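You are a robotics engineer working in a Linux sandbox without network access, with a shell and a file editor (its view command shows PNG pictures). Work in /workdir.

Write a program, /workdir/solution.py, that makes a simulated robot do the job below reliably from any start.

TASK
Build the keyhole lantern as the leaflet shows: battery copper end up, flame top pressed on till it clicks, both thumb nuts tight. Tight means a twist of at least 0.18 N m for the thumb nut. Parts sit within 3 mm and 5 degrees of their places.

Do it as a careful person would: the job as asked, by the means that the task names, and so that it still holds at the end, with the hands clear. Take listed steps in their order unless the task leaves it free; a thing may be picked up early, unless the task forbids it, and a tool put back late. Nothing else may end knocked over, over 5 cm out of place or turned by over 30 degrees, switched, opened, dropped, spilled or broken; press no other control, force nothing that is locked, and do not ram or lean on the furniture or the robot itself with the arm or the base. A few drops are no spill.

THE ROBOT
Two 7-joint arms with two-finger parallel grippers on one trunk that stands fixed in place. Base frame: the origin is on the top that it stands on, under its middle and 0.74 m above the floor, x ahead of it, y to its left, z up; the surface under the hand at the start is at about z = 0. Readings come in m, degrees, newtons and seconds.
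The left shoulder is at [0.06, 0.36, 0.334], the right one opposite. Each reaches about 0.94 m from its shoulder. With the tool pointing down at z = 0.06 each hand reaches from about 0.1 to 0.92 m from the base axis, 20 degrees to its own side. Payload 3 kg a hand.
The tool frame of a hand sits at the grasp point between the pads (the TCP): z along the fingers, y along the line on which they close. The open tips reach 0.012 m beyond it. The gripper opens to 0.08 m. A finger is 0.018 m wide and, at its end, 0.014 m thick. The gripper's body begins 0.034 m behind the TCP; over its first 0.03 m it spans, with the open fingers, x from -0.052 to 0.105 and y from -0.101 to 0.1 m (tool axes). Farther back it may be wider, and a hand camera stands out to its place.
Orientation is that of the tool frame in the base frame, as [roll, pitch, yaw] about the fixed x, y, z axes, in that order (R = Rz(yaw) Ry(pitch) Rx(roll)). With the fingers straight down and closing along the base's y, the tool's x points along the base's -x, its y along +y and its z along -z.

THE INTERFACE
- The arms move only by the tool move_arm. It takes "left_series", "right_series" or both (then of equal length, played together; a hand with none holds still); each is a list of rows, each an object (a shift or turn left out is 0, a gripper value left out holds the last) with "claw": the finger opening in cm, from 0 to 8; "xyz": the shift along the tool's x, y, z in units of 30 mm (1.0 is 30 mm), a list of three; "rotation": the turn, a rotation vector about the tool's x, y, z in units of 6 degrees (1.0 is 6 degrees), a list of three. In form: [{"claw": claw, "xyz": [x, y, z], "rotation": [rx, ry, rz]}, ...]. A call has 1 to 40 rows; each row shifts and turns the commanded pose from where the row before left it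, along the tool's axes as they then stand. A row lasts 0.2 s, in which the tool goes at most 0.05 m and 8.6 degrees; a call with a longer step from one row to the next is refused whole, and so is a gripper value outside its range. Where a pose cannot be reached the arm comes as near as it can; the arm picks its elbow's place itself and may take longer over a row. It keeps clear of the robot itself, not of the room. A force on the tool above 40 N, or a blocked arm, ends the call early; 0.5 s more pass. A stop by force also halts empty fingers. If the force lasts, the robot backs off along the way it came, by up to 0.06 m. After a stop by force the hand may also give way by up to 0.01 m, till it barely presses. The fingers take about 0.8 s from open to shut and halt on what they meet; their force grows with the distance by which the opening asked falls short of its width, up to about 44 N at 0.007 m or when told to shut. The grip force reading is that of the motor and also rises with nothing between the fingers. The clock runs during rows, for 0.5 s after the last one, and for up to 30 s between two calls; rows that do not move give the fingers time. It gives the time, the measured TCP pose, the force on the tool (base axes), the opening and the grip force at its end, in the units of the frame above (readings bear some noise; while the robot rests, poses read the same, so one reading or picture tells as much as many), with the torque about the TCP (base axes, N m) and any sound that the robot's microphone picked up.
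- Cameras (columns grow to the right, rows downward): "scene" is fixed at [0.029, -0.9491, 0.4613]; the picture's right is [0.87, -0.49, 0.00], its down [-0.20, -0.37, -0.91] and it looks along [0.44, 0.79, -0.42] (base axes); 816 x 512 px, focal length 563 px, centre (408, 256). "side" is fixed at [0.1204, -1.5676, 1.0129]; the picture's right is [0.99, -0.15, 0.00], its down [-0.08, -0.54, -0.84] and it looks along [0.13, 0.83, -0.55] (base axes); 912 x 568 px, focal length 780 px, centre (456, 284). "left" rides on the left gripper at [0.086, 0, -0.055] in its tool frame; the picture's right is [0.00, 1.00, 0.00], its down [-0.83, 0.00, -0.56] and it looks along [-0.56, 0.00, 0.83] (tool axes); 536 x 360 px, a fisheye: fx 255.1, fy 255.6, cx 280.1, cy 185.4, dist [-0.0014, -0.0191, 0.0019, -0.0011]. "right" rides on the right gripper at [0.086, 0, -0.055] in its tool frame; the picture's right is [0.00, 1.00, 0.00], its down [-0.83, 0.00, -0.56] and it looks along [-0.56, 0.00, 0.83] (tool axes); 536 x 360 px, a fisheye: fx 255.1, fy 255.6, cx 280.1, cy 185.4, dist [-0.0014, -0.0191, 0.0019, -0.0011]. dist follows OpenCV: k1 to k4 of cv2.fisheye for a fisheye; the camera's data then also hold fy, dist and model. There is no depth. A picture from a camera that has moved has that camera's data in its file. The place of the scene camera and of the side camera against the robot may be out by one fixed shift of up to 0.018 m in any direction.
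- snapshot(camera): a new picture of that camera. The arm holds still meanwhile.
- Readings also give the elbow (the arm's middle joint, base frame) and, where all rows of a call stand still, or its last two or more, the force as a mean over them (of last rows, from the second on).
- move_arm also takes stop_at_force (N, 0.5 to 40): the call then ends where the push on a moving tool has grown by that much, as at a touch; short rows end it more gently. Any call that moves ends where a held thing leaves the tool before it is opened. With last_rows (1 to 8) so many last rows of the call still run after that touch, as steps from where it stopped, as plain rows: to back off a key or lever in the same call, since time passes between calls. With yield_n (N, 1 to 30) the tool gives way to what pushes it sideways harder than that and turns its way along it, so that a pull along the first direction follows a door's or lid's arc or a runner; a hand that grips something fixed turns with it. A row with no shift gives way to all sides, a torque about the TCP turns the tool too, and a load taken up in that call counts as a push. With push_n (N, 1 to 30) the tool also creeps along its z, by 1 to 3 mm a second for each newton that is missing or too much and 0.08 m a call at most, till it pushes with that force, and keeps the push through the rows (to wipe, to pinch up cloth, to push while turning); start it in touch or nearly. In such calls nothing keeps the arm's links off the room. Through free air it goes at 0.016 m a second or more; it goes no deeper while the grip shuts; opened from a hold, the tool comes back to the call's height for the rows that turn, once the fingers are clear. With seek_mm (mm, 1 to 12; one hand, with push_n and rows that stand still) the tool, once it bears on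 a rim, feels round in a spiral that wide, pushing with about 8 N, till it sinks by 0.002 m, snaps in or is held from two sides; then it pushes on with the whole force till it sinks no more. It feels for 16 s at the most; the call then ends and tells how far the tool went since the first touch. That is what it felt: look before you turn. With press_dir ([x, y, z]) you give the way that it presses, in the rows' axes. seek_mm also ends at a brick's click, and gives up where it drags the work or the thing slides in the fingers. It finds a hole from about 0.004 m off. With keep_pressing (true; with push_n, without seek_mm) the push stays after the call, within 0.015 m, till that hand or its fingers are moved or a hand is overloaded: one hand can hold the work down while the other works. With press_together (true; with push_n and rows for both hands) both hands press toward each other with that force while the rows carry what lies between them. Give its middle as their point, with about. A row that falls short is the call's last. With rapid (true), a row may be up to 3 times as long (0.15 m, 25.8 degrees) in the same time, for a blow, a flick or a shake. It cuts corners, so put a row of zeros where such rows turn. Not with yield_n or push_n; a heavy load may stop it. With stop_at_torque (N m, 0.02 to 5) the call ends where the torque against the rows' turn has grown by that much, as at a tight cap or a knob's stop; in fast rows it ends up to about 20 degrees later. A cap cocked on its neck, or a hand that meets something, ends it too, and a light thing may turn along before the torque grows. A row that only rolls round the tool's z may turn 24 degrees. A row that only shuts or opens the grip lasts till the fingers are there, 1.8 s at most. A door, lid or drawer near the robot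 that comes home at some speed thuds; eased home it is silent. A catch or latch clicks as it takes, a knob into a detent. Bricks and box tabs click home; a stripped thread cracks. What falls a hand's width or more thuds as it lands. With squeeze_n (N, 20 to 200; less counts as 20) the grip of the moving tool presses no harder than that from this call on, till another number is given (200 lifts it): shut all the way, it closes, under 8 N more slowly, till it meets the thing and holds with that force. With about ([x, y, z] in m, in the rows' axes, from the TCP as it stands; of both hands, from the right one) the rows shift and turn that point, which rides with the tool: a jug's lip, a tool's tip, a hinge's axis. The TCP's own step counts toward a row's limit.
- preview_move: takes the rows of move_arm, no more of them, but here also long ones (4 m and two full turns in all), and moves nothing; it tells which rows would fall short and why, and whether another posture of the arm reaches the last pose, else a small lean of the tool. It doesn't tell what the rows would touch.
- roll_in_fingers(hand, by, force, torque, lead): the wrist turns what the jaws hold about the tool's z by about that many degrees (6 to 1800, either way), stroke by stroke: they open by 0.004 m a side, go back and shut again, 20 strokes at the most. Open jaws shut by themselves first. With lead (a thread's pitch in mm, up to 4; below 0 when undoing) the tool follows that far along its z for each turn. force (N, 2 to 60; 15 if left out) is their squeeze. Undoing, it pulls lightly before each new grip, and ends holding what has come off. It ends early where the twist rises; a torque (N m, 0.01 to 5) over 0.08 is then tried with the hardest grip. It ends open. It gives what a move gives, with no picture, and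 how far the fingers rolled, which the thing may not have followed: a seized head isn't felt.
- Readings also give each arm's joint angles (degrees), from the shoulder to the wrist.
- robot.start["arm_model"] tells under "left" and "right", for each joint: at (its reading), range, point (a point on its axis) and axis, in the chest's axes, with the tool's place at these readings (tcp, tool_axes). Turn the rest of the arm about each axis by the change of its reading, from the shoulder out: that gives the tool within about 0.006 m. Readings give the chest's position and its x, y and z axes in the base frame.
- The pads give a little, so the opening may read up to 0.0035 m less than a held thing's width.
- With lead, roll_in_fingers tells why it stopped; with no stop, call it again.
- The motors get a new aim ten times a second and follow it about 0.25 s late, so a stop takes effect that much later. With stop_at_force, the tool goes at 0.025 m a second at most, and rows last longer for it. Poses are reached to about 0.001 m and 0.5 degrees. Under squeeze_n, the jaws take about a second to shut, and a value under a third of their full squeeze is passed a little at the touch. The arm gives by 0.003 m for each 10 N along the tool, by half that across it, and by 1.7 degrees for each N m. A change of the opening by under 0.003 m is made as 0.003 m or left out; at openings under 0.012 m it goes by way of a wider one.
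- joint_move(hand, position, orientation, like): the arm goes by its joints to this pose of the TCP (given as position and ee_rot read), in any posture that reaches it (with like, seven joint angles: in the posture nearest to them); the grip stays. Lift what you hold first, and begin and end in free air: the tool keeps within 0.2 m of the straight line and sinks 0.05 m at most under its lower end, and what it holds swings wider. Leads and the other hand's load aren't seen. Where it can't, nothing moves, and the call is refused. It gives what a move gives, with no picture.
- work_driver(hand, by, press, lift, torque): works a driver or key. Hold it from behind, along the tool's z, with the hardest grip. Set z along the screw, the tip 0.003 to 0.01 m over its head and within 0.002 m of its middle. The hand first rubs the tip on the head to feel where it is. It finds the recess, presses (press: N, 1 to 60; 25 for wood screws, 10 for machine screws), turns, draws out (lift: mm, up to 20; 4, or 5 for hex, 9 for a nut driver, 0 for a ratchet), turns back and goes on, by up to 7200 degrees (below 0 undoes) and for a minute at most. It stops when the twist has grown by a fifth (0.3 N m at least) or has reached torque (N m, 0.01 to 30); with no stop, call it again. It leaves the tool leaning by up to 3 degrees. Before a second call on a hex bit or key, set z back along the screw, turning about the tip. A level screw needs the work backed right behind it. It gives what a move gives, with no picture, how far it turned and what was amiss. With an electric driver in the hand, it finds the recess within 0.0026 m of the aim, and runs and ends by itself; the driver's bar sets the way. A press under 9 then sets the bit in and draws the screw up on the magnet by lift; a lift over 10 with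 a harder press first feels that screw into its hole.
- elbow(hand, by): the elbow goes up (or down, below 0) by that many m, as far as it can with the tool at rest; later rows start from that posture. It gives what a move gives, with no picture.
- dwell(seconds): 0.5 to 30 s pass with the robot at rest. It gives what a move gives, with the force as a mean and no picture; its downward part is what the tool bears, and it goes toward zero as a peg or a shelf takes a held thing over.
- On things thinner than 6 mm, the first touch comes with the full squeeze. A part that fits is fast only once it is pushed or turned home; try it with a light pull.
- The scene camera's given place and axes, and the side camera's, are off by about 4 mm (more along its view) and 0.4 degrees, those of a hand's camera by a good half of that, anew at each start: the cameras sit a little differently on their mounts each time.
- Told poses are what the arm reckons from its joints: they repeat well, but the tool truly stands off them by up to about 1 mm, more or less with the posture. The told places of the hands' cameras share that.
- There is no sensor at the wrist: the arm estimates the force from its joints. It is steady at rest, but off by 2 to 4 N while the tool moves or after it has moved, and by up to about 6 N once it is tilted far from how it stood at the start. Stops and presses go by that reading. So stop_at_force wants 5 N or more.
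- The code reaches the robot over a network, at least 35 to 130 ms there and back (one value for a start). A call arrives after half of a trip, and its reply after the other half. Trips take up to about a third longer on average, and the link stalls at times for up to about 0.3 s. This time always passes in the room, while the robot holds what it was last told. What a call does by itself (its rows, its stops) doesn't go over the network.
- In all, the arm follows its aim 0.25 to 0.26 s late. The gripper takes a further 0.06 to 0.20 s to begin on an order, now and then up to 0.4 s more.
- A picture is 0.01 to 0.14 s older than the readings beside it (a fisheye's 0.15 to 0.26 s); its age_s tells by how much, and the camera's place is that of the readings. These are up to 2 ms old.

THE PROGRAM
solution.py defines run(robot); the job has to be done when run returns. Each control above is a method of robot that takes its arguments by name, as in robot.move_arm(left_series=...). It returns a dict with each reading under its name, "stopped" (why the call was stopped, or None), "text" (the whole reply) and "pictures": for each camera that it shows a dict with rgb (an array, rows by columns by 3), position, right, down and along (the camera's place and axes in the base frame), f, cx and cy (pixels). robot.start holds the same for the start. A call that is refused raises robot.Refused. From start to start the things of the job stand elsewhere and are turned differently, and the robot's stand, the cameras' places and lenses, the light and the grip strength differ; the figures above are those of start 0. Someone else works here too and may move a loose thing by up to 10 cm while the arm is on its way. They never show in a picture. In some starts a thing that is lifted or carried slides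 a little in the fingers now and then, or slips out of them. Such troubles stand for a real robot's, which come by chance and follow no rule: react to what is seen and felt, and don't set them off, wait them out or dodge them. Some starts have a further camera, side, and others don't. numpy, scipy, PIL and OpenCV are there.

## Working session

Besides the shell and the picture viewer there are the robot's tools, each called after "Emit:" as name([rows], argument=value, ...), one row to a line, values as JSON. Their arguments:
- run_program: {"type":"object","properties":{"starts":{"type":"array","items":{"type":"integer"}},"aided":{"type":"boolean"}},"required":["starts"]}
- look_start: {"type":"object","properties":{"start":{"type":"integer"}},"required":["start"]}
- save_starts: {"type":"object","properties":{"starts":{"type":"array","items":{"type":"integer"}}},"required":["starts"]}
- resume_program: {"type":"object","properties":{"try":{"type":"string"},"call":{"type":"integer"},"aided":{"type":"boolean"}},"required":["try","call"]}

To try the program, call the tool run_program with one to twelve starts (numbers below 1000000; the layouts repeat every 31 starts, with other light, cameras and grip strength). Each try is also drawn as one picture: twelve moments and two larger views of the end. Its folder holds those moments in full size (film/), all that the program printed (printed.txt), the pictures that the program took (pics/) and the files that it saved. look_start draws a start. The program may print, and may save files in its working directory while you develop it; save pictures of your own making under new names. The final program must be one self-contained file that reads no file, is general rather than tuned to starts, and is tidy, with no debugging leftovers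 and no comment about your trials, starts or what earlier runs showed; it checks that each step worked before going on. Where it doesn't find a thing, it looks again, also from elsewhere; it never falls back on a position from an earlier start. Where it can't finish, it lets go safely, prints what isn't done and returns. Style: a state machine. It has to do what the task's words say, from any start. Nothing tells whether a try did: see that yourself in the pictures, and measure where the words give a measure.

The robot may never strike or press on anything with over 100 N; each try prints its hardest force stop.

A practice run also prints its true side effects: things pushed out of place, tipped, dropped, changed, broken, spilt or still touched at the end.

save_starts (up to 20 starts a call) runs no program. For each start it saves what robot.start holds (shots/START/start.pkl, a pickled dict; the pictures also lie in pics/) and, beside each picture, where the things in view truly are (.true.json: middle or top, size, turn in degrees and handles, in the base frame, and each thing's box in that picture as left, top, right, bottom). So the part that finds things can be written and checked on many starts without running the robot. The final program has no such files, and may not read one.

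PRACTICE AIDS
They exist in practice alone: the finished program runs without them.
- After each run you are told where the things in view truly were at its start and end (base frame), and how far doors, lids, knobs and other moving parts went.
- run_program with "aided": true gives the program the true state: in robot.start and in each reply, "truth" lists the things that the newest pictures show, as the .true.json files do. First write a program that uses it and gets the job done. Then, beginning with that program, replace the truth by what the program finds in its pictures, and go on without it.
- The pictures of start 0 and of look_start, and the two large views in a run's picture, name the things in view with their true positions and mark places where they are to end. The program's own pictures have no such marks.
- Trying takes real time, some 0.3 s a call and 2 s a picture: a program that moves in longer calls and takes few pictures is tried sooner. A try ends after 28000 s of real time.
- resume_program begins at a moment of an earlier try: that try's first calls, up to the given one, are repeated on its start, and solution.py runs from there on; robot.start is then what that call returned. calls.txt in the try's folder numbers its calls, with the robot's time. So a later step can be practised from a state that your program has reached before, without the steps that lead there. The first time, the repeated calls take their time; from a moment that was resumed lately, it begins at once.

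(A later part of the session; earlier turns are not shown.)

```bash
cd /workdir && cat src/70_builder.py
```

```text
# ---------------------------------------------------------------- the job

LENS = shift(0.0856, 0.0, -0.0546)
LOOKOUTS = ((0.27, 0.50, 20, -30), (0.20, 0.52, 70, -25), (0.40, 0.28, -50, -30), (0.20, 0.14, -20, -30), (0.42, 0.04, -110, -30))
NO_LOAD = np.zeros((0, 3))
SIDESTEPS = ((0, 0, 0), (0.05, -0.06, 35), (-0.03, 0.06, -35))      # how the lookouts move when a part is not found
FEELERS = ((0, 0), (1.3, 0), (0, 1.3), (-1.3, 0), (0, -1.3))       # millimetres to the side at which a fit is tried again
PATIENCE = 36       # how many plans and setbacks a step may have
PITCH = 1.0         # millimetres that a nut goes down in one turn
TIGHT = 0.2         # N m; a little over what the leaflet asks for
NUT_SQUEEZE = 36    # N; the pads slip on the nut before its thread can come to harm
BRINK = 3 * MM      # how far above its fit a part gets its last look


class State(Enum):
    WITHDRAW = auto()
    SURVEY = auto()
    CHOOSE = auto()
    APPROACH = auto()
    GRASP = auto()
    CARRY = auto()
    ALIGN = auto()
    INSERT = auto()
    RETRY = auto()
    PRESS = auto()
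    ENGAGE = auto()
    TUG = auto()
    REVISIT = auto()
    SCREW = auto()
    TIGHTEN = auto()
    RELEASE = auto()
    SETTLE = auto()
    TAMP = auto()
    CHECK = auto()
    RECOVER = auto()
    FINISH = auto()
    END = auto()


class Builder:
    """The state machine: each state is the method of its name, and returns the next state."""

    def __init__(self, robot):
        self.link = Link(robot)
        self.arms = [Arm(self.link, side) for side in ('left', 'right')]
        self.world = World()
        self.planner = Planner(self.world, self.arms)
        self.steps = leaflet_steps()
        self.plan = None
        self.visit = None       # the way down that the working hand is on
        self.views = []
        self.offset = np.eye(4)     # how the hand stands against the lantern, compared with its readings
        self.fastened = set()       # the steps whose parts have clicked or are tight
        self.attempts = Counter()
        self.vain_surveys = 0       # since a part was last taken up

    @property
    def step(self):
        """The first step whose part is not in its place; after these, a nut that is yet to be tightened."""
        slack = min(filter(self.is_slack, reversed(self.steps)), key=self.attempts.__getitem__, default=None)
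        return next((step for step in self.steps if step not in self.world.built), slack)

    def run(self, state=State.WITHDRAW):
        while state is not State.END:
            dbg(state.name, self.plan.part.kind.name if self.plan else '')
            try:
                state = getattr(self, state.name.lower())()
            except Trouble as trouble:
                dbg('TROUBLE', trouble)
                print(f'{state.name.lower()}: {trouble}')
                self.attempts[self.step] += 1
                state = State.RECOVER if self.attempts[self.step] < PATIENCE + 4 else State.END
        undone = [step.name for step in self.steps if step not in self.world.built or self.is_slack(step)]
        print('Not done: ' + ', '.join(undone) if undone else 'The lantern is built.')

    def is_slack(self, step):
        return step.kind in (FLAME, NUT) and step not in self.fastened

    # ------------------------------------------------------------ moving about

    def room(self, arm):
        other = next(other for other in self.arms if other is not arm)
        return Room(self.world, arm, other, other.joints)

    def travel(self, arm, target, posture, load=NO_LOAD):
        legs = self.room(arm).route(arm.joints, posture, np.vstack([hand_shape(round(arm.opening, 2)).hull, load]))
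        for leg in legs[:-1]:
            arm.swing(arm.chain.tools(leg)[0], leg)
        arm.swing(target, posture)

    def arrive(self, arm, visit, load=NO_LOAD):
        """Goes to the visit's gate, and tells whether the arm can go on from there."""
        try:
            self.travel(arm, visit.gate, visit.posture, load)
            if arm.can_play(visit.stages[1:]):
                self.visit = visit
                return True
        except Refusal as refusal:
            dbg('   refused', refusal)
        dbg('   barred')
        arm.barred.append(visit.tool)
        return False

    def leave(self):
        """Takes the working hand back up through the gate that it came by."""
        if self.visit:
            arm, knee, gate = self.plan.arm, self.visit.knee, self.visit.gate
            arm.move(raised(arm.aim, max(knee[2, 3] - arm.aim[2, 3], 0)), raised(gate, max(CRUISE + 0.02 - gate[2, 3], 0)))
            self.visit = None

    def park(self, arms):
        for arm in arms:
            if distance(arm.tool, arm.berth) > 0.01:
                self.travel(arm, arm.berth, arm.berth_posture)

    # ------------------------------------------------------------ looking

    def withdraw(self):
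        """Draws both hands up and away from the wall, which they may start close to."""
        for arm in self.arms:
            inward = (arm.chain.shoulder - arm.aim[:3, 3])[:2]
            back = unit(inward) * np.clip(np.linalg.norm(inward) - 0.36, 0.0, 0.3)
            arm.move(shift(*back / 3, 0.38 - arm.aim[2, 3]) @ arm.aim, shift(*back, 0.42 - arm.aim[2, 3]) @ arm.aim)
        return State.SURVEY

    def survey(self):
        views, lookouts = [], np.add(LOOKOUTS, [*SIDESTEPS[self.vain_surveys % len(SIDESTEPS)], 0])
        for arm in self.arms:
            self.park(other for other in self.arms if other is not arm)
            tools = np.array([shift(x, y * arm.outward, 0.41) @ hand_down(yaw * arm.outward, pitch) @ inverse(LENS)
                              for x, y, yaw, pitch in lookouts])
            postures, reached = arm.chain.postures(tools)
            usable = reached & (self.room(arm).wide_gaps(postures, tools, hand_shape(OPEN).hull) > 0.03)
            dbg('lookouts', usable)
            own = []
            arm.grip(OPEN)
            for tool, posture in zip(tools[usable], postures[usable]):
                self.travel(arm, tool, posture)
                own.append(arm.look())
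            if not self.world.base:
                arm.camera.align(own)
                arm.camera.balance(own)
            views += own
        self.world.take_stock(views, self.step)
        self.vain_surveys += 1
        dbg('stock', [(thing.kind.name, show(thing.pose)) for thing in self.world.things[1:]])
        dbg('mounts', [tw(arm.camera.mount) for arm in self.arms])
        return State.CHOOSE

    # ------------------------------------------------------------ taking a part up

    def choose(self):
        step, world = self.step, self.world
        if step is None or self.attempts[step] >= PATIENCE:
            return State.FINISH
        for part in world.loose:
            if world.sits(part, step) and not self.is_slack(step):
                world.loose.remove(part)
                world.built[step] = part
                return State.CHOOSE
        self.attempts[step] += step not in world.built
        self.plan = self.planner.next_plan(step) if world.base else None
        if self.plan is None:
            for arm in self.arms:
                arm.barred.clear()
            raise Trouble(f'no way found to bring the {step.name}')
        dbg('plan', self.plan.goal.name, self.plan.arm.side, show((self.plan.pick or self.plan.place).tool), round(self.plan.cost, 1))
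        return State.REVISIT if step in world.built else State.APPROACH

    def approach(self):
        plan, arm, part = self.plan, self.plan.arm, self.plan.part
        part.pose = plan.pick.tool @ inverse(plan.reach)
        self.park(other for other in self.arms if other is not arm)
        arm.grip(open_for(part.kind, 6))
        if not self.arrive(arm, plan.pick):
            return State.CHOOSE
        arm.move(plan.pick.knee, raised(plan.pick.tool, 0.05))
        self.views = [arm.look()]
        if self.world.restance(part, self.views):
            self.locate(part)
            self.leave()
            return State.CHOOSE
        self.locate(part)
        return State.GRASP

    def locate(self, part):
        before = part.pose
        score = self.world.refit(part, self.views)
        dbg('   located', tw(inverse(before) @ part.pose), round(score, 2), truth_of(part))
        if score < 0.25:
            raise Trouble(f'the {part.kind.name} is not where it was')

    def grasp(self):
        plan, arm, part = self.plan, self.plan.arm, self.plan.part
        arm.move(raised(part.pose @ plan.reach, 0.045))
        for height in (8 * MM, 0.0):
            if arm.feel(raised(part.pose @ plan.reach, height)):
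                arm.barred.append(plan.pick.tool)
                raise Trouble(f'the hand met something on its way to the {part.kind.name}')
            if height:
                self.views.append(arm.look())
                self.locate(part)
        arm.grip(0)
        dbg('   width', arm.opening, arm.reading('finger_force'), arm.reading('ft_force'))
        if not self.holding():
            raise Trouble(f'the fingers did not close on the {part.kind.name}')
        miss = twist_between(np.eye(4), inverse(arm.tool) @ part.pose @ plan.reach)
        plan.grip = nudged(np.eye(4), miss * [1, 0, 1, 0, 1, 0]) @ plan.grip
        plan.origin, self.vain_surveys = part.pose, 0
        self.world.loose.remove(part)
        dbg('   gripped', np.round(miss * [1000, 1000, 1000, 57, 57, 57], 2), probe(self))
        self.leave()
        return State.CARRY

    # ------------------------------------------------------------ bringing it to its seat

    def carry(self):
        plan, arm = self.plan, self.plan.arm
        plan.place = placing(self.room(arm), plan.part.kind, plan.grip, plan.seat, plan.goal)
        dbg('   place', show(plan.place.tool), round(plan.place.cost, 1))
        if plan.place.cost > Planner.LIMIT:
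            raise Trouble(f'no way to put the {plan.part.kind.name} down')
        if not self.arrive(arm, plan.place, transform(plan.grip, plan.part.kind.shape.hull)):
            return State.CARRY
        self.offset = np.eye(4)
        self.world.tried.add(plan.goal)
        return State.ALIGN

    def tool_at(self, height, yaw=0.0):
        """The tool pose that holds the part this high above its seat, and turned by the yaw."""
        plan = self.plan
        seat = self.world.seat(plan.goal) if plan.goal in self.steps else plan.seat
        twin = min(plan.goal.poses(seat), key=lambda twin: angle_between(twin, plan.place.tool @ plan.grip))
        return inverse(self.offset) @ raised(twin, height) @ turn('z', yaw) @ inverse(plan.grip)

    def holding(self):
        """Whether the fingers are shut on something as wide as the part."""
        arm = self.plan.arm
        return arm.reading('finger_force') > 8 and abs(arm.opening - (self.plan.part.kind.width - 1) * MM) < 2.5 * MM

    def sight(self):
        """Measures how the part lies in the fingers and where the hand stands against the lantern."""
        plan, arm, part, world = self.plan, self.plan.arm, self.plan.part, self.world
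        view = arm.look()
        if not self.holding():
            raise Trouble(f'the {part.kind.name} has slipped out of the fingers')
        plan.grip = seen_grip(part.shape, plan.grip, view, world.things)
        part.pose = view.tool @ plan.grip
        dbg('   sighted', truth_of(part))
        if plan.goal in self.steps:
            self.register(view, [*world.things, part], [world.built[guide] for guide in plan.goal.guides])

    def register(self, view, scene, loose):
        unknowns = [Unknown(view, 'drift', spread(1.0, 0.1)), *(resting(thing, spread((0.4, 0.4, 0.2), (0.2, 0.2, 0.5))) for thing in loose)]
        told = view.pose
        fit(self.world.lantern, [view], scene, unknowns, (4, 3, 2))
        self.offset = view.pose @ inverse(told)
        dbg('   drift', np.round((self.offset @ view.tool - view.tool)[:3, 3] * 1000, 2), tw(view.drift)[3:], [np.round(u.twist * [1000, 1000, 1000, 57, 57, 57], 1) for u in unknowns[1:]])

    def align(self):
        plan, arm, goal = self.plan, self.plan.arm, self.plan.goal
        depth = goal.depth * MM
        arm.move(plan.place.knee, self.tool_at(depth + goal.hover * MM) @ shift(-goal.aside * MM))
        self.sight()
        arm.move(self.tool_at(depth + goal.hover * MM))
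        met = arm.feel(self.tool_at(depth + 3 * BRINK))
        if not met and not goal.aside:
            self.sight()
        if met or arm.feel(self.tool_at(depth + BRINK)):
            raise Trouble(f'the {plan.part.kind.name} met something above its seat')
        return State.ENGAGE if goal.twist else State.INSERT

    def height_left(self):
        return self.plan.arm.tool[2, 3] - self.tool_at(0.0)[2, 3]

    def insert(self):
        arm, goal = self.plan.arm, self.plan.goal
        self.link.sounds = ''
        short = goal.short(self.tool_at(0.0))
        arm.feel(self.tool_at(short or -2 * MM), 8, 2 * MM if goal.depth < 30 else 4 * MM)
        dbg('   inserted', self.plan.misses, round(self.height_left() * 1000, 1), round(short * 1000, 1), tw(inverse(self.tool_at(0.0)) @ arm.tool), probe(self))
        if self.height_left() > short + goal.slack * MM:
            return State.RETRY
        return State.PRESS if goal.kind is FLAME and goal in self.steps else State.RELEASE

    def retry(self):
        """Lifts a part that has missed its fit, sights it anew and tries a little to one side."""
        plan, arm, depth = self.plan, self.plan.arm, self.plan.goal.depth * MM
        if plan.misses == len(FEELERS):
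            raise Trouble(f'the {plan.goal.name} does not go in')
        arm.move(raised(arm.aim, depth + 4 * BRINK - self.height_left()), self.tool_at(depth + 4 * BRINK))
        self.sight()
        self.offset = self.offset @ shift(*np.multiply(FEELERS[plan.misses], MM))
        plan.misses += 1
        arm.feel(self.tool_at(depth + BRINK))
        return State.ENGAGE if plan.goal.twist else State.INSERT

    def press(self):
        arm = self.plan.arm
        for push in (24, 30, 30):
            arm.play([arm.aim] * 10, push_n=push, press_dir=(arm.aim[:3, :3].T @ -UP).tolist())
            dbg('   pressed', push, round(self.height_left() * 1000, 1), arm.reading('ft_force'), self.link.sounds)
            arm.aim = arm.tool
            if 'snap' in self.link.sounds or 'click' in self.link.sounds:
                self.fastened.add(self.plan.goal)
                return State.RELEASE
        raise Trouble('the flame top does not click')

    def engage(self):
        """Sets the nut on the tip of its rod and starts it."""
        plan, arm, goal = self.plan, self.plan.arm, self.plan.goal
        height = (goal.depth - 1.2) * MM
        arm.feel(self.tool_at(height), 12, 0.7 * MM)
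        dbg('   set on', round(self.height_left() * 1000, 2), arm.reading('ft_force'), probe(self))
        if self.height_left() > (goal.depth + goal.slack) * MM:
            return State.RETRY
        plan.threaded = True
        arm.move(*(self.tool_at(height, yaw) for yaw in np.linspace(0, -goal.twist, 9)[1:]))
        return State.TUG

    def tug(self):
        """Tries the nut with a light pull before letting go: if it has caught the thread, it does not rise on its rod."""
        plan, arm, goal = self.plan, self.plan.arm, self.plan.goal
        rest = raised(arm.aim, MM)
        arm.move(self.tool_at((goal.depth + 3.5) * MM, -goal.twist))
        self.sight()
        dbg('   tugged', round(self.height_left() * 1000, 2), round((arm.tool - arm.aim)[2, 3] * 1000, 2), arm.reading('ft_force'))
        if self.height_left() > (goal.depth + 2.2) * MM:
            plan.threaded = False
            return State.RETRY
        arm.move(rest)
        arm.grip(open_for(NUT, 2.5))
        self.register(arm.look(), [*self.world.things, plan.part], [])
        plan.grip, plan.misses, plan.thread = NUT.plain_grip, 0, goal.depth
        return State.SCREW

    def revisit(self):
        """Brings the empty hand down round a nut that is on its rod."""
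        plan, arm = self.plan, self.plan.arm
        self.park(other for other in self.arms if other is not arm)
        if not self.arrive(arm, plan.place):
            return State.CHOOSE
        self.offset = np.eye(4)
        arm.move(plan.place.knee, self.tool_at(0.035), opening=open_for(NUT, 4))
        self.register(arm.look(), self.world.things, [])
        if arm.feel(self.tool_at(plan.goal.short(self.tool_at(0.0)))):
            raise Trouble(f'the hand met something on its way to the {plan.goal.name}')
        plan.thread = PITCH
        return State.SCREW

    def surround(self, roll):
        """Puts the open fingers round the nut on its rod, rolled by so many degrees."""
        plan, arm = self.plan, self.plan.arm
        target = self.tool_at(max((plan.thread - 1) * MM, plan.goal.short(self.tool_at(0.0))), -roll)
        if distance(arm.tool, target) > 0.8 * MM or angle_between(arm.tool, target) > 2:
            arm.aim = arm.tool
            arm.move(target, opening=open_for(NUT, 2.5))

    def screw(self):
        """Runs the nut down its rod, in strokes short enough to keep off the handle.

        Till the other nut is on, it stays a turn short of the handle, or it would lever the roof up.
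        """
        plan, arm, goal, built = self.plan, self.plan.arm, self.plan.goal, self.world.built
        alone = any(step not in built for step in self.steps if step is not goal)
        stroke = 2 * goal.twist
        while plan.thread > (1.1 * PITCH if alone else 0):
            self.surround(-goal.twist)
            arm.roll(stroke, 0, squeeze_n=NUT_SQUEEZE)
            dbg('   stroke', round(plan.thread, 2), arm.reading('ft_torque'), arm.reading('ft_force'), arm.reading('finger_force'), tw(inverse(arm.aim) @ arm.tool)[5])
            if not self.holding():
                built.pop(goal, None)
                raise Trouble(f'the {goal.name} has left its rod')
            built[goal], plan.part.pose = plan.part, self.world.seat(goal)
            arm.roll(-stroke, open_for(NUT, 2.5), squeeze_n=200)
            dbg('   back', arm.reading('ft_torque'), tw(inverse(arm.aim) @ arm.tool)[5])
            plan.thread -= PITCH * stroke / 360
        return State.RELEASE if alone else State.TIGHTEN

    def tighten(self):
        """Tries the nut with the twist that it has to bear. If it gives, it gets another turn."""
        plan, arm = self.plan, self.plan.arm
        self.surround(-25)
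        if arm.wrench(50, TIGHT, PITCH):
            dbg('   tight', plan.misses, probe(self))
            self.fastened.add(plan.goal)
            return State.RELEASE
        if plan.misses >= plan.goal.depth / PITCH:
            raise Trouble(f'the {plan.goal.name} does not get tight')
        plan.thread, plan.misses = PITCH, plan.misses + 1
        return State.SCREW

    def release(self):
        plan, arm = self.plan, self.plan.arm
        plan.seat = self.offset @ self.tool_at(0.0) @ plan.grip
        arm.grip(open_for(plan.part.kind, 4), squeeze_n=200)
        arm.move(raised(arm.aim, 0.045))
        return State.CHECK if plan.goal in self.steps else State.SETTLE

    def settle(self):
        """Sees how a part that was left on the bench has come to rest."""
        plan, part = self.plan, self.plan.part
        part.pose, self.views = plan.seat, [plan.arm.look()]
        self.world.loose.append(part)
        self.world.restance(part, self.views)
        self.locate(part)
        self.leave()
        return State.SURVEY if plan.returning else State.CHOOSE

    def seen_pose(self):
        """Where the part that was let go is seen, at its seat or near it; None if it is not there."""
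        plan, kind, view, world = self.plan, self.plan.part.kind, self.plan.arm.look(), copy(self.world)
        world.built = {step: part for step, part in world.built.items() if part is not plan.part}
        plan.part.pose = plan.seat
        self.register(view, [*world.things, plan.part], [])
        part, score = world.best_of(kind, [plan.seat], [view], spread(1, (0.4, 0.4, 1)))
        if score < World.PLAIN:
            poses = [raised(where, up * MM) for up in range(0, 33, 4) for where in [plan.seat, *leanings(plan.seat)[::5]]]
            other, better = world.best_of(kind, poses, [view], LEANING)
            dbg('   else', round(score, 2), round(better, 2), other and tw(inverse(plan.seat) @ other.pose))
            if better > max(score + 0.15, World.SURE):
                part, score = other, better
        if part and abs((part.pose - plan.seat)[2, 3]) < 1.5 * MM:
            part = world.best_of(kind, [plan.seat], [view], spread((1, 1, 0.03), (0.2, 0.2, 1)))[0] or part
        dbg('   checked', part and tw(inverse(plan.seat) @ part.pose), round(score, 2), part and truth_of(part))
        return part.pose if score > 0.25 else None

    def check(self):
        """Sees that the part sits in its seat. If it stands too high, it gets tamped or screwed down once more."""
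        plan, goal, world, where = self.plan, self.plan.goal, self.world, self.seen_pose()
        if where is None:
            raise Trouble(f'the {plan.part.kind.name} is not seen where it was put')
        plan.part.pose = where
        aside, above = np.linalg.norm((where - plan.seat)[:2, 3]), (where - plan.seat)[2, 3]
        if max(aside, above) < SNUG:
            world.built[goal] = plan.part
        elif aside < SNUG and not plan.mended:
            plan.mended, plan.thread = True, min(above / MM, goal.depth)
            return State.SCREW if goal.twist else State.TAMP
        elif goal in world.built:
            self.fastened.discard(goal)
            raise Trouble(f'the {goal.name} has not gone down its rod')
        else:
            world.loose.append(plan.part)
            raise Trouble(f'the {goal.name} does not sit in its place')
        self.leave()
        return State.CHOOSE

    def tamp(self):
        """Pushes the part home with shut fingers, a little to the inside so as to keep off the rods."""
        plan, arm, part = self.plan, self.plan.arm, self.plan.part
        top = transform(inverse(self.offset) @ plan.seat, UP * part.shape.crown)
        inward = 0.1 * (self.world.base.pose[:3, 3] - top)[:2]
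        tool = shift(*inward) @ shift(*top) @ hand_down(heading(-arm.aim[:3, 0])) @ shift(z=-12 * MM)
        lookout = arm.aim
        arm.move(raised(tool, 0.04))
        arm.grip(0)
        arm.feel(raised(tool, -6 * MM), 18, 2 * MM)
        dbg('   tamped', arm.opening, round((arm.tool - tool)[2, 3] * 1000, 1))
        arm.move(raised(tool, 0.04), lookout)
        arm.grip(open_for(part.kind, 4))
        return State.CHECK

    def recover(self):
        """Gets the hand clear. A part that it still holds goes back to where it came from."""
        plan = self.plan
        if plan and plan.origin is not None and not plan.threaded and self.holding():
            if not plan.returning:
                plan.seat, plan.misses, plan.returning = plan.origin, 0, True
                plan.goal = Step(plan.part.kind.name, plan.part.kind, None, 0 if plan.part.kind.stands else 16)
                self.leave()
                return State.CARRY
            plan.arm.feel(raised(plan.arm.aim, -tip_height(plan.arm.aim)))
        if plan:
            plan.arm.grip(max(plan.arm.opening, open_for(plan.part.kind, 4)), squeeze_n=200)
            self.leave()
        self.plan = None
        hopeful = self.attempts[self.step] < PATIENCE and self.vain_surveys < 2 * len(SIDESTEPS)
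        return State.SURVEY if hopeful else State.FINISH

    def finish(self):
        self.park(self.arms)
        return State.END


def run(robot):
    Builder(robot).run()
```

```bash
cd /workdir && cat src/40_arms.py src/25_kit.py
```

```text
# ---------------------------------------------------------------- the arms

class Trouble(Exception):
    """A step did not work out; the message says how."""


class Refusal(Trouble):
    """The robot would not make a move, and has not stirred."""


class Chain:
    """The kinematics of one arm, for many postures at once (joint angles in degrees)."""

    def __init__(self, model, chest):
        self.rest = np.array(model['at'], float)
        self.limits = np.array(model['range'], float)
        self.points = transform(chest, model['point'])
        self.axes = unit(np.array(model['axis'], float)) @ chest[:3, :3].T
        self.tool = chest @ pose(model['tcp'], Rotation.from_matrix(np.array(model['tool_axes']).T).as_matrix())
        self.screws = np.zeros((7, 1, 4, 4))
        self.screws[:, 0, :3, :3] = np.cross(np.eye(3), self.axes[:, None])
        self.screws[:, 0, :3, 3] = np.cross(self.points, self.axes)
        self.shoulder = self.points[0]
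        shoulder, _, upper, elbow, _, wrist, _ = self.points
        fore = self.axes[4] * np.sign(self.axes[4] @ (wrist - elbow))
        inward = -np.sign(shoulder[1]) * self.axes[5]
        knuckle = self.tool[:3, 3] - 0.207 * self.tool[:3, 2]
        balls = ([(1, shoulder + s * self.axes[1], 0.06) for s in (-0.065, 0, 0.065)]
                 + [(2, shoulder + s * (upper - shoulder), 0.06) for s in (0.25, 0.5, 0.75, 0.95)]
                 + [(3, elbow + s * self.axes[3], 0.06) for s in (-0.055, 0.055)]
                 + [(5, wrist - back * fore + out * inward, radius) for back, out, radius in (
                     (0.36, 0, 0.06), (0.3, 0, 0.06), (0.24, 0.01, 0.06), (0.18, 0.05, 0.05), (0.12, 0.075, 0.042),
                     (0.06, 0.085, 0.042), (0, 0.08, 0.055), (0, 0.04, 0.055))]
                 + [(6, wrist, 0.054), (6, (wrist + knuckle) / 2, 0.052), (6, knuckle, 0.05)]
                 + [(7, transform(self.tool, place), 0.055) for place in (
                     (0, 0, -0.01), (0, -0.065, -0.09), (0, 0.065, -0.09), (0.07, 0, -0.075))])
        self.ball_links, self.ball_centres, self.ball_radii = (np.array(column) for column in zip(*balls))

    def links(self, joints):
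        """How each link has moved from the rest posture; the first is the fixed foot."""
        angles = np.radians(np.atleast_2d(joints) - self.rest).T[..., None, None]
        steps = np.eye(4) + np.sin(angles) * self.screws + (1 - np.cos(angles)) * (self.screws @ self.screws)
        return np.stack(list(itertools.accumulate(steps, np.matmul, initial=0 * steps[0] + np.eye(4))), axis=1)

    def tools(self, joints):
        return self.links(joints)[:, 7] @ self.tool

    def balls(self, joints):
        links = self.links(joints)[:, self.ball_links]
        return np.einsum('nbij,bj->nbi', links[..., :3, :3], self.ball_centres) + links[..., :3, 3]

    def slack(self, joints):
        """Degrees left to the nearest joint limit; the elbow's count threefold, as it works close to its end."""
        room = np.minimum(joints - self.limits[:, 0], self.limits[:, 1] - joints)
        return (room * [1, 1, 1, 3, 1, 1, 1]).min(axis=-1)

    def solve(self, targets, seeds, rounds=18, settle=0.0):
        """Postures near the seeds that reach the targets, and whether each does; settle eases the wrist and elbow."""
        joints = np.array(np.broadcast_to(seeds, (len(targets), 7)), float)
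        low, high = self.limits.T
        for left in reversed(range(rounds)):
            links = self.links(joints)
            tools = links[:, 7] @ self.tool
            miss = np.hstack([(targets[:, :3, 3] - tools[:, :3, 3]) * 4, Rotation.from_matrix(
                targets[:, :3, :3] @ tools[:, :3, :3].transpose(0, 2, 1)).as_rotvec()])
            axes = (links[:, :7, :3, :3] @ self.axes[..., None])[..., 0]
            points = (links[:, :7, :3, :3] @ self.points[..., None])[..., 0] + links[:, :7, :3, 3]
            jacobian = np.concatenate([np.cross(axes, tools[:, None, :3, 3] - points) * 4, axes], axis=2)
            wish = np.radians(np.maximum(low + 12 - joints, 0) - np.maximum(joints - high + 12, 0)) * 0.6
            wish -= settle * np.radians(joints) * [0, 0, 1, 0, 1, 0, 0]
            wish *= left > 2
            rest = miss - np.einsum('nk,nki->ni', wish, jacobian)
            gram = jacobian.transpose(0, 2, 1) @ jacobian + 0.002 * np.eye(6)
            step = wish + (jacobian @ np.linalg.solve(gram, rest[..., None]))[..., 0]
            step /= np.maximum(1, np.abs(step).max(axis=1, keepdims=True) / 0.4)
            joints = np.clip(joints + np.degrees(step), low, high)
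        return joints, np.linalg.norm(miss, axis=1) < 0.006

    def postures(self, targets):
        """The easiest posture for each target, elbow up and facing it, and whether it reaches."""
        seeds = np.tile([0.0, 0.0, 0.0, 125.0, 0.0, 55.0, 0.0], (len(targets), 1))
        wrists = targets[:, :3, 3] - 0.2 * targets[:, :3, 2] - self.shoulder
        seeds[:, 0] = np.degrees(np.arctan2(wrists[:, 1], wrists[:, 0])) * np.sign(self.axes[0, 2])
        links = self.links(seeds)[:, 7]
        left = targets[:, :3, :3] @ (links @ self.tool)[:, :3, :3].transpose(0, 2, 1)
        quaternions = Rotation.from_matrix(left).as_quat()
        roll = 2 * np.arctan2((quaternions[:, :3] * (links[:, :3, :3] @ self.axes[6])).sum(axis=1), quaternions[:, 3])
        middle = self.limits[6].mean()
        seeds[:, 6] = np.clip(middle + wrap(np.degrees(roll) - middle), *self.limits[6])
        return self.solve(targets, seeds, settle=0.3)


def glide(start, end, step=0.03, swing=7.0):
    """Poses on the straight way from start to end, no farther apart than the step and the swing."""
    spin = rotation_vector(inverse(start) @ end)
    count = int(np.ceil(max(distance(start, end) / step, np.degrees(np.linalg.norm(spin)) / swing, 1)))
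    return [shift(*share * (end - start)[:3, 3]) @ nudged(start, np.concatenate([np.zeros(3), share * spin]))
            for share in np.arange(1, count + 1) / count]


class Link:
    """The line to the robot, and its latest readings."""

    def __init__(self, robot):
        self.robot = robot
        self.readings = robot.start
        self.sounds = ''

    def call(self, control, **arguments):
        try:
            reply = getattr(self.robot, control)(**arguments)
        except self.robot.Refused as refusal:
            raise Refusal(f'{control} was refused: {refusal}') from None
        self.readings = {**self.readings, **reply}
        self.sounds += str(reply.get('heard') or '')
        return reply


class Arm:
    """One arm with its hand and camera. Its aim is the pose last commanded, which the rows build on."""

    def __init__(self, link, side):
        self.link, self.side = link, side
        start = link.readings
        chest = pose(start['chest position'], np.array(start['chest axes'], float).T)
        self.chain = Chain(start['arm_model'][side], chest)
        self.camera = Camera()
        self.aim = self.tool
        self.outward = np.sign(self.chain.shoulder[1])
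        self.berth = shift(0.15, 0.78 * self.outward, 0.38) @ hand_down(30 * self.outward)
        self.berth_posture = self.chain.postures(self.berth[None])[0][0]
        self.barred = []
        self.lens_places = []

    def is_barred(self, tool):
        """Whether the pose is much like one that the arm has failed to get to."""
        return any(distance(tool, other) < 0.02 and angle_between(tool, other) < 14 for other in self.barred)

    def reading(self, name):
        return np.array(self.link.readings[f'{self.side}_{name}'], float)

    @property
    def tool(self):
        return pose(self.reading('position'), Rotation.from_euler('xyz', self.reading('ee_rot'), degrees=True).as_matrix())

    @property
    def joints(self):
        return self.reading('joint angles')

    @property
    def opening(self):
        return float(self.reading('width'))

    def rows(self, poses):
        twists = [twist_between(before, after) for before, after in zip([self.aim, *poses], poses)]
        return [{'xyz': (twist[:3] / 0.03).tolist(), 'rotation': (np.degrees(twist[3:]) / 6).tolist()} for twist in twists]

    def play(self, poses, opening=None, **options):
        """Runs through the poses and returns the last reply; a stop ends the run."""
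        for first in range(0, len(poses), 40):
            batch = poses[first:first + 40]
            rows = self.rows(batch)
            if opening is not None:
                rows[0]['claw'] = opening * 100
            reply = self.link.call('move_arm', **{f'{self.side}_series': rows}, **options)
            self.aim = batch[-1]
            if reply['stopped'] or distance(self.aim, self.tool) > 4 * MM or angle_between(self.aim, self.tool) > 2:
                self.aim = self.tool
                break
        return reply

    def way(self, targets):
        return [between for pair in zip([self.aim, *targets], targets) for between in glide(*pair)]

    def move(self, *targets, **options):
        """Goes straight from pose to pose, and must not be stopped."""
        if stopped := self.play(self.way(targets), **options)['stopped']:
            raise Trouble(stopped)

    def feel(self, target, force=10, pace=5 * MM):
        """Feels its way straight to the target, and tells whether it met something."""
        reply = self.play(glide(self.aim, target, pace), stop_at_force=force)
        if 'leant' in reply['text']:
            self.barred.append(target)
            raise Trouble(f'the {self.side} arm touched something')
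        return bool(reply['stopped'])

    def can_play(self, targets):
        """Whether the robot says that it can go straight from pose to pose."""
        poses = self.way(targets)
        sparse = poses[::-1][::int(np.ceil(len(poses) / 40))][::-1]
        return 'fall short' not in self.link.call('preview_move', **{f'{self.side}_series': self.rows(sparse)})['text']

    def swing(self, target, like):
        """Goes to the pose by the joints, in the posture nearest to the given one."""
        reply = self.link.call('joint_move', hand=self.side, position=target[:3, 3].tolist(), like=like.tolist(),
                               orientation=Rotation.from_matrix(target[:3, :3]).as_euler('xyz', degrees=True).tolist())
        self.aim = target if distance(target, self.tool) < 4 * MM else self.tool
        if reply['stopped']:
            raise Trouble(reply['stopped'])

    def grip(self, opening, **options):
        return self.play([self.aim], opening, **options)

    def roll(self, degrees, opening, **options):
        """Sets the fingers, and then turns the hand about them."""
        angles = np.linspace(0, degrees, 2 + int(abs(degrees) / 21))
        if stopped := self.play([self.aim @ turn('z', angle) for angle in angles], opening, **options)['stopped']:
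            raise Trouble(stopped)

    def wrench(self, degrees, torque, pitch):
        """Turns what lies between the fingers, and tells whether it stood fast against the torque."""
        reply = self.link.call('roll_in_fingers', hand=self.side, by=degrees, force=20, torque=torque, lead=pitch)
        self.aim = self.tool
        return 'torque asked' in (reply['stopped'] or '')

    def look(self):
        self.link.call('dwell', seconds=0.5)
        picture = self.link.call('snapshot', camera=self.side)['pictures'][self.side]
        self.lens_places.append(inverse(self.tool) @ told_pose(picture))
        return View(picture, self.camera, told_pose(picture) @ inverse(mean_pose(self.lens_places)), self.opening)


@dataclass(frozen=True, eq=False)
class Kind:
    """A sort of thing, with the ways to hold it and the ways in which it may lie (millimetres)."""
    name: str
    shape: Shape
    symmetry: int = 1                   # like looks in one turn about its upright; 0 if round
    count: int = 1
    width: float = 0.0                  # between the pads
    holds: tuple = ()                   # grasp points, as (x, z)
    facings: tuple = (0,)               # headings of the hand on it, apart from its symmetry
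    rolls: tuple = (0,)                 # sideways leans of the hand, which the part follows as the fingers close
    fallen: tuple = ()                  # turns that lay it down
    sway: float = 0.0                   # how far off a stance it may be let go, and yet settle in it
    stands: bool = True                 # whether it can be stood on the bench
    top: float = 0.0                    # the height of its flat top, where a fallen part may come to lie

    @staticmethod
    def hold(x, z, facing=0, pitch=0):
        """The tool's pose at a grasp point, in the thing's frame."""
        return shift(x * MM, 0, z * MM) @ hand_down(facing, pitch)

    @property
    def plain_grip(self):
        return inverse(self.hold(*self.holds[0]))

    def twins(self, where):
        """The poses in which it looks and fits as in the given one."""
        return [where @ turn('z', yaw) for yaw in np.arange(0, 360, 360 / (self.symmetry or 48))]

    @property
    def stances(self):
        return [np.eye(4)] * self.stands + list(self.fallen)

    def middle(self, where):
        return transform(where, UP * self.shape.bounds.centre[2])

    def lying(self, stance):
        """The pose in which it touches the bench in that stance, with its middle over the origin."""
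        return shift(*-self.middle(stance)[:2], -transform(stance, self.shape.skin)[:, 2].min()) @ stance

    def yaws(self, stance, step):
        """The headings at which it looks different in that stance."""
        return np.arange(0, 360 if 1 < lean(stance) < 179 else 360 / self.symmetry if self.symmetry else 1, step)


ON_SIDE, ON_HEAD = turn('y', 90), turn('x', 180)
BENCH = Kind('bench', bench_shape())
BASE = Kind('base', base_shape(), symmetry=2, top=DECK)
RACK = Kind('rack', rack_shape(), symmetry=2, top=25.6)
TRAY = Kind('tray', tray_shape(), symmetry=2, top=3)
BLOCK = Kind('block', block_shape(), symmetry=4)
DISH = Kind('dish', dish_shape(), symmetry=0, width=59, holds=((0, 17.5),), fallen=(ON_SIDE, ON_HEAD), sway=15)
BODY = Kind('candle body', body_shape(), symmetry=0, width=36, holds=((0, 32), (0, 38), (0, 21)), fallen=(ON_SIDE, ON_HEAD), sway=15)
BATTERY = Kind('battery', battery_shape(), symmetry=0, width=14, holds=((0, 46), (0, 52), (0, 36)), fallen=(ON_SIDE,))
FLAME = Kind('flame top', flame_shape(), symmetry=0, width=36, holds=((0, 16),), fallen=(ON_SIDE, turn('y', 130)), sway=15)
TUBE = Kind('amber tube', tube_shape(), symmetry=0, width=51, holds=((0, 84), (0, 92)), fallen=(ON_SIDE,))
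POST = Kind('post', post_shape(), count=4, width=24, holds=((0, 130), (0, 141)), facings=(0, 90, 180, 270), stands=False,
            fallen=tuple(ON_SIDE @ turn('z', yaw) for yaw in (0, 90, 180, 270)))
PANEL = Kind('panel', panel_shape(), symmetry=2, count=4, width=8, holds=((0, 116),), stands=False)
ROOF = Kind('roof', roof_shape(), symmetry=2, width=44, holds=((0, 26.5),), facings=(90,), top=12.4)
HANDLE = Kind('handle', handle_shape(), symmetry=2, width=22, holds=((0, 48), (0, 53)), rolls=(0, -7, 7, -14, 14))
NUT = Kind('thumb nut', nut_shape(), symmetry=0, count=2, width=26, holds=((0, 15),),
           fallen=(ON_SIDE, ON_HEAD, turn('y', 54)), sway=15)

LOOSE_KINDS = (ROOF, TRAY, HANDLE, TUBE, POST, PANEL, DISH, BLOCK, BODY, FLAME, NUT, BATTERY)
RACK_SLOTS = ([(POST, shift(x * MM, y * MM, 12 * MM)) for x in (-24, -84) for y in (-40, 40)]
              + [(PANEL, shift(55 * MM, y * MM, 8 * MM)) for y in (-63, -21, 21, 63)])


@dataclass(frozen=True, eq=False)
class Step:
    """One line of the leaflet: a part and its seat on the base (millimetres)."""
    name: str
    kind: Kind
    place: tuple
    depth: float                # how far it slides, from where it has to fit down to its seat
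    yaw: float = 0.0
    guides: tuple = ()          # the steps whose parts take it
    hover: float = 22.0         # the height over that fit from which it is lined up
    aside: float = 0.0          # how far back it is held for a look at the seat that it would hide
    floor: float = 0.0          # how low the fingertips may go; the part slides the rest of the way
    slack: float = 2.0          # how far above its seat it may stop and yet be in
    twist: float = 0.0          # how far the hand can turn to either side to screw it down
    leans: tuple = (0,)         # the leans at which it may be let go

    @property
    def seat(self):
        return shift(*np.multiply(self.place, MM)) @ turn('z', self.yaw)

    def poses(self, seat):
        """The poses in which its part may be let go at the seat."""
        stances = [self.kind.lying(turn('y', angle)) for angle in self.leans]
        return np.array([twin @ stance for twin in self.kind.twins(seat) for stance in stances])

    def short(self, tool):
        """How far the hand has to stay above the pose that would seat the part."""
        return max(self.floor * MM - tip_height(tool), 0.0)


def stopover(part):
    """A stop on the bench. A fallen part may be left there in any stance, to be turned on with the next grip."""
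    kind = part.kind
    leans = [angle for angle in np.arange(-180, 180, 7.5)
             if any(abs(abs(angle) - lean(stance)) < kind.sway + 1 for stance in kind.stances)]
    return Step(kind.name, kind, None, 0, leans=leans if lean(part.pose) > 20 else [0])


def leaflet_steps():
    dish = Step('dish', DISH, (0, 0, 18), 4)
    body = Step('candle body', BODY, (0, 0, 22), 6, guides=(dish,))
    battery = Step('battery', BATTERY, (0, 0, 26), 38, guides=(body,), floor=66, slack=12)
    flame = Step('flame top', FLAME, (0, 0, 64), 13, guides=(body,), slack=6)
    tube = Step('amber tube', TUBE, (0, 0, 28), 5, guides=(dish,), hover=85)
    corners = [(-1, -1), (1, -1), (1, 1), (-1, 1)]
    posts = [Step(f'post {n + 1}', POST, (i * SOCKET, j * SOCKET, DECK - 14), 14, 90 * n, slack=6)
             for n, (i, j) in enumerate(corners)]
    panels = [Step(f'panel {n + 1}', PANEL, (*np.add(first.place, second.place)[:2] / 2, DECK), 130, 90 * n,
                   guides=(first, second), hover=18, floor=157 if n % 2 else 129, slack=15)
              for n, (first, second) in enumerate(zip(posts, posts[1:] + posts[:1]))]
    roof = Step('roof', ROOF, (0, 0, 152), ROD_TOP - 152, aside=75, slack=6)
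    handle = Step('handle', HANDLE, (0, 0, 164), ROD_TOP - 164)
    nuts = [Step(f'thumb nut {n + 1}', NUT, (side * ROD_X, 0, 172), ROD_TOP - 172, 90 - 90 * side, floor=178, slack=1.3, twist=50)
            for n, side in enumerate(SIDES)]
    return [dish, body, battery, flame, tube, *posts, *panels, roof, handle, *nuts]
```

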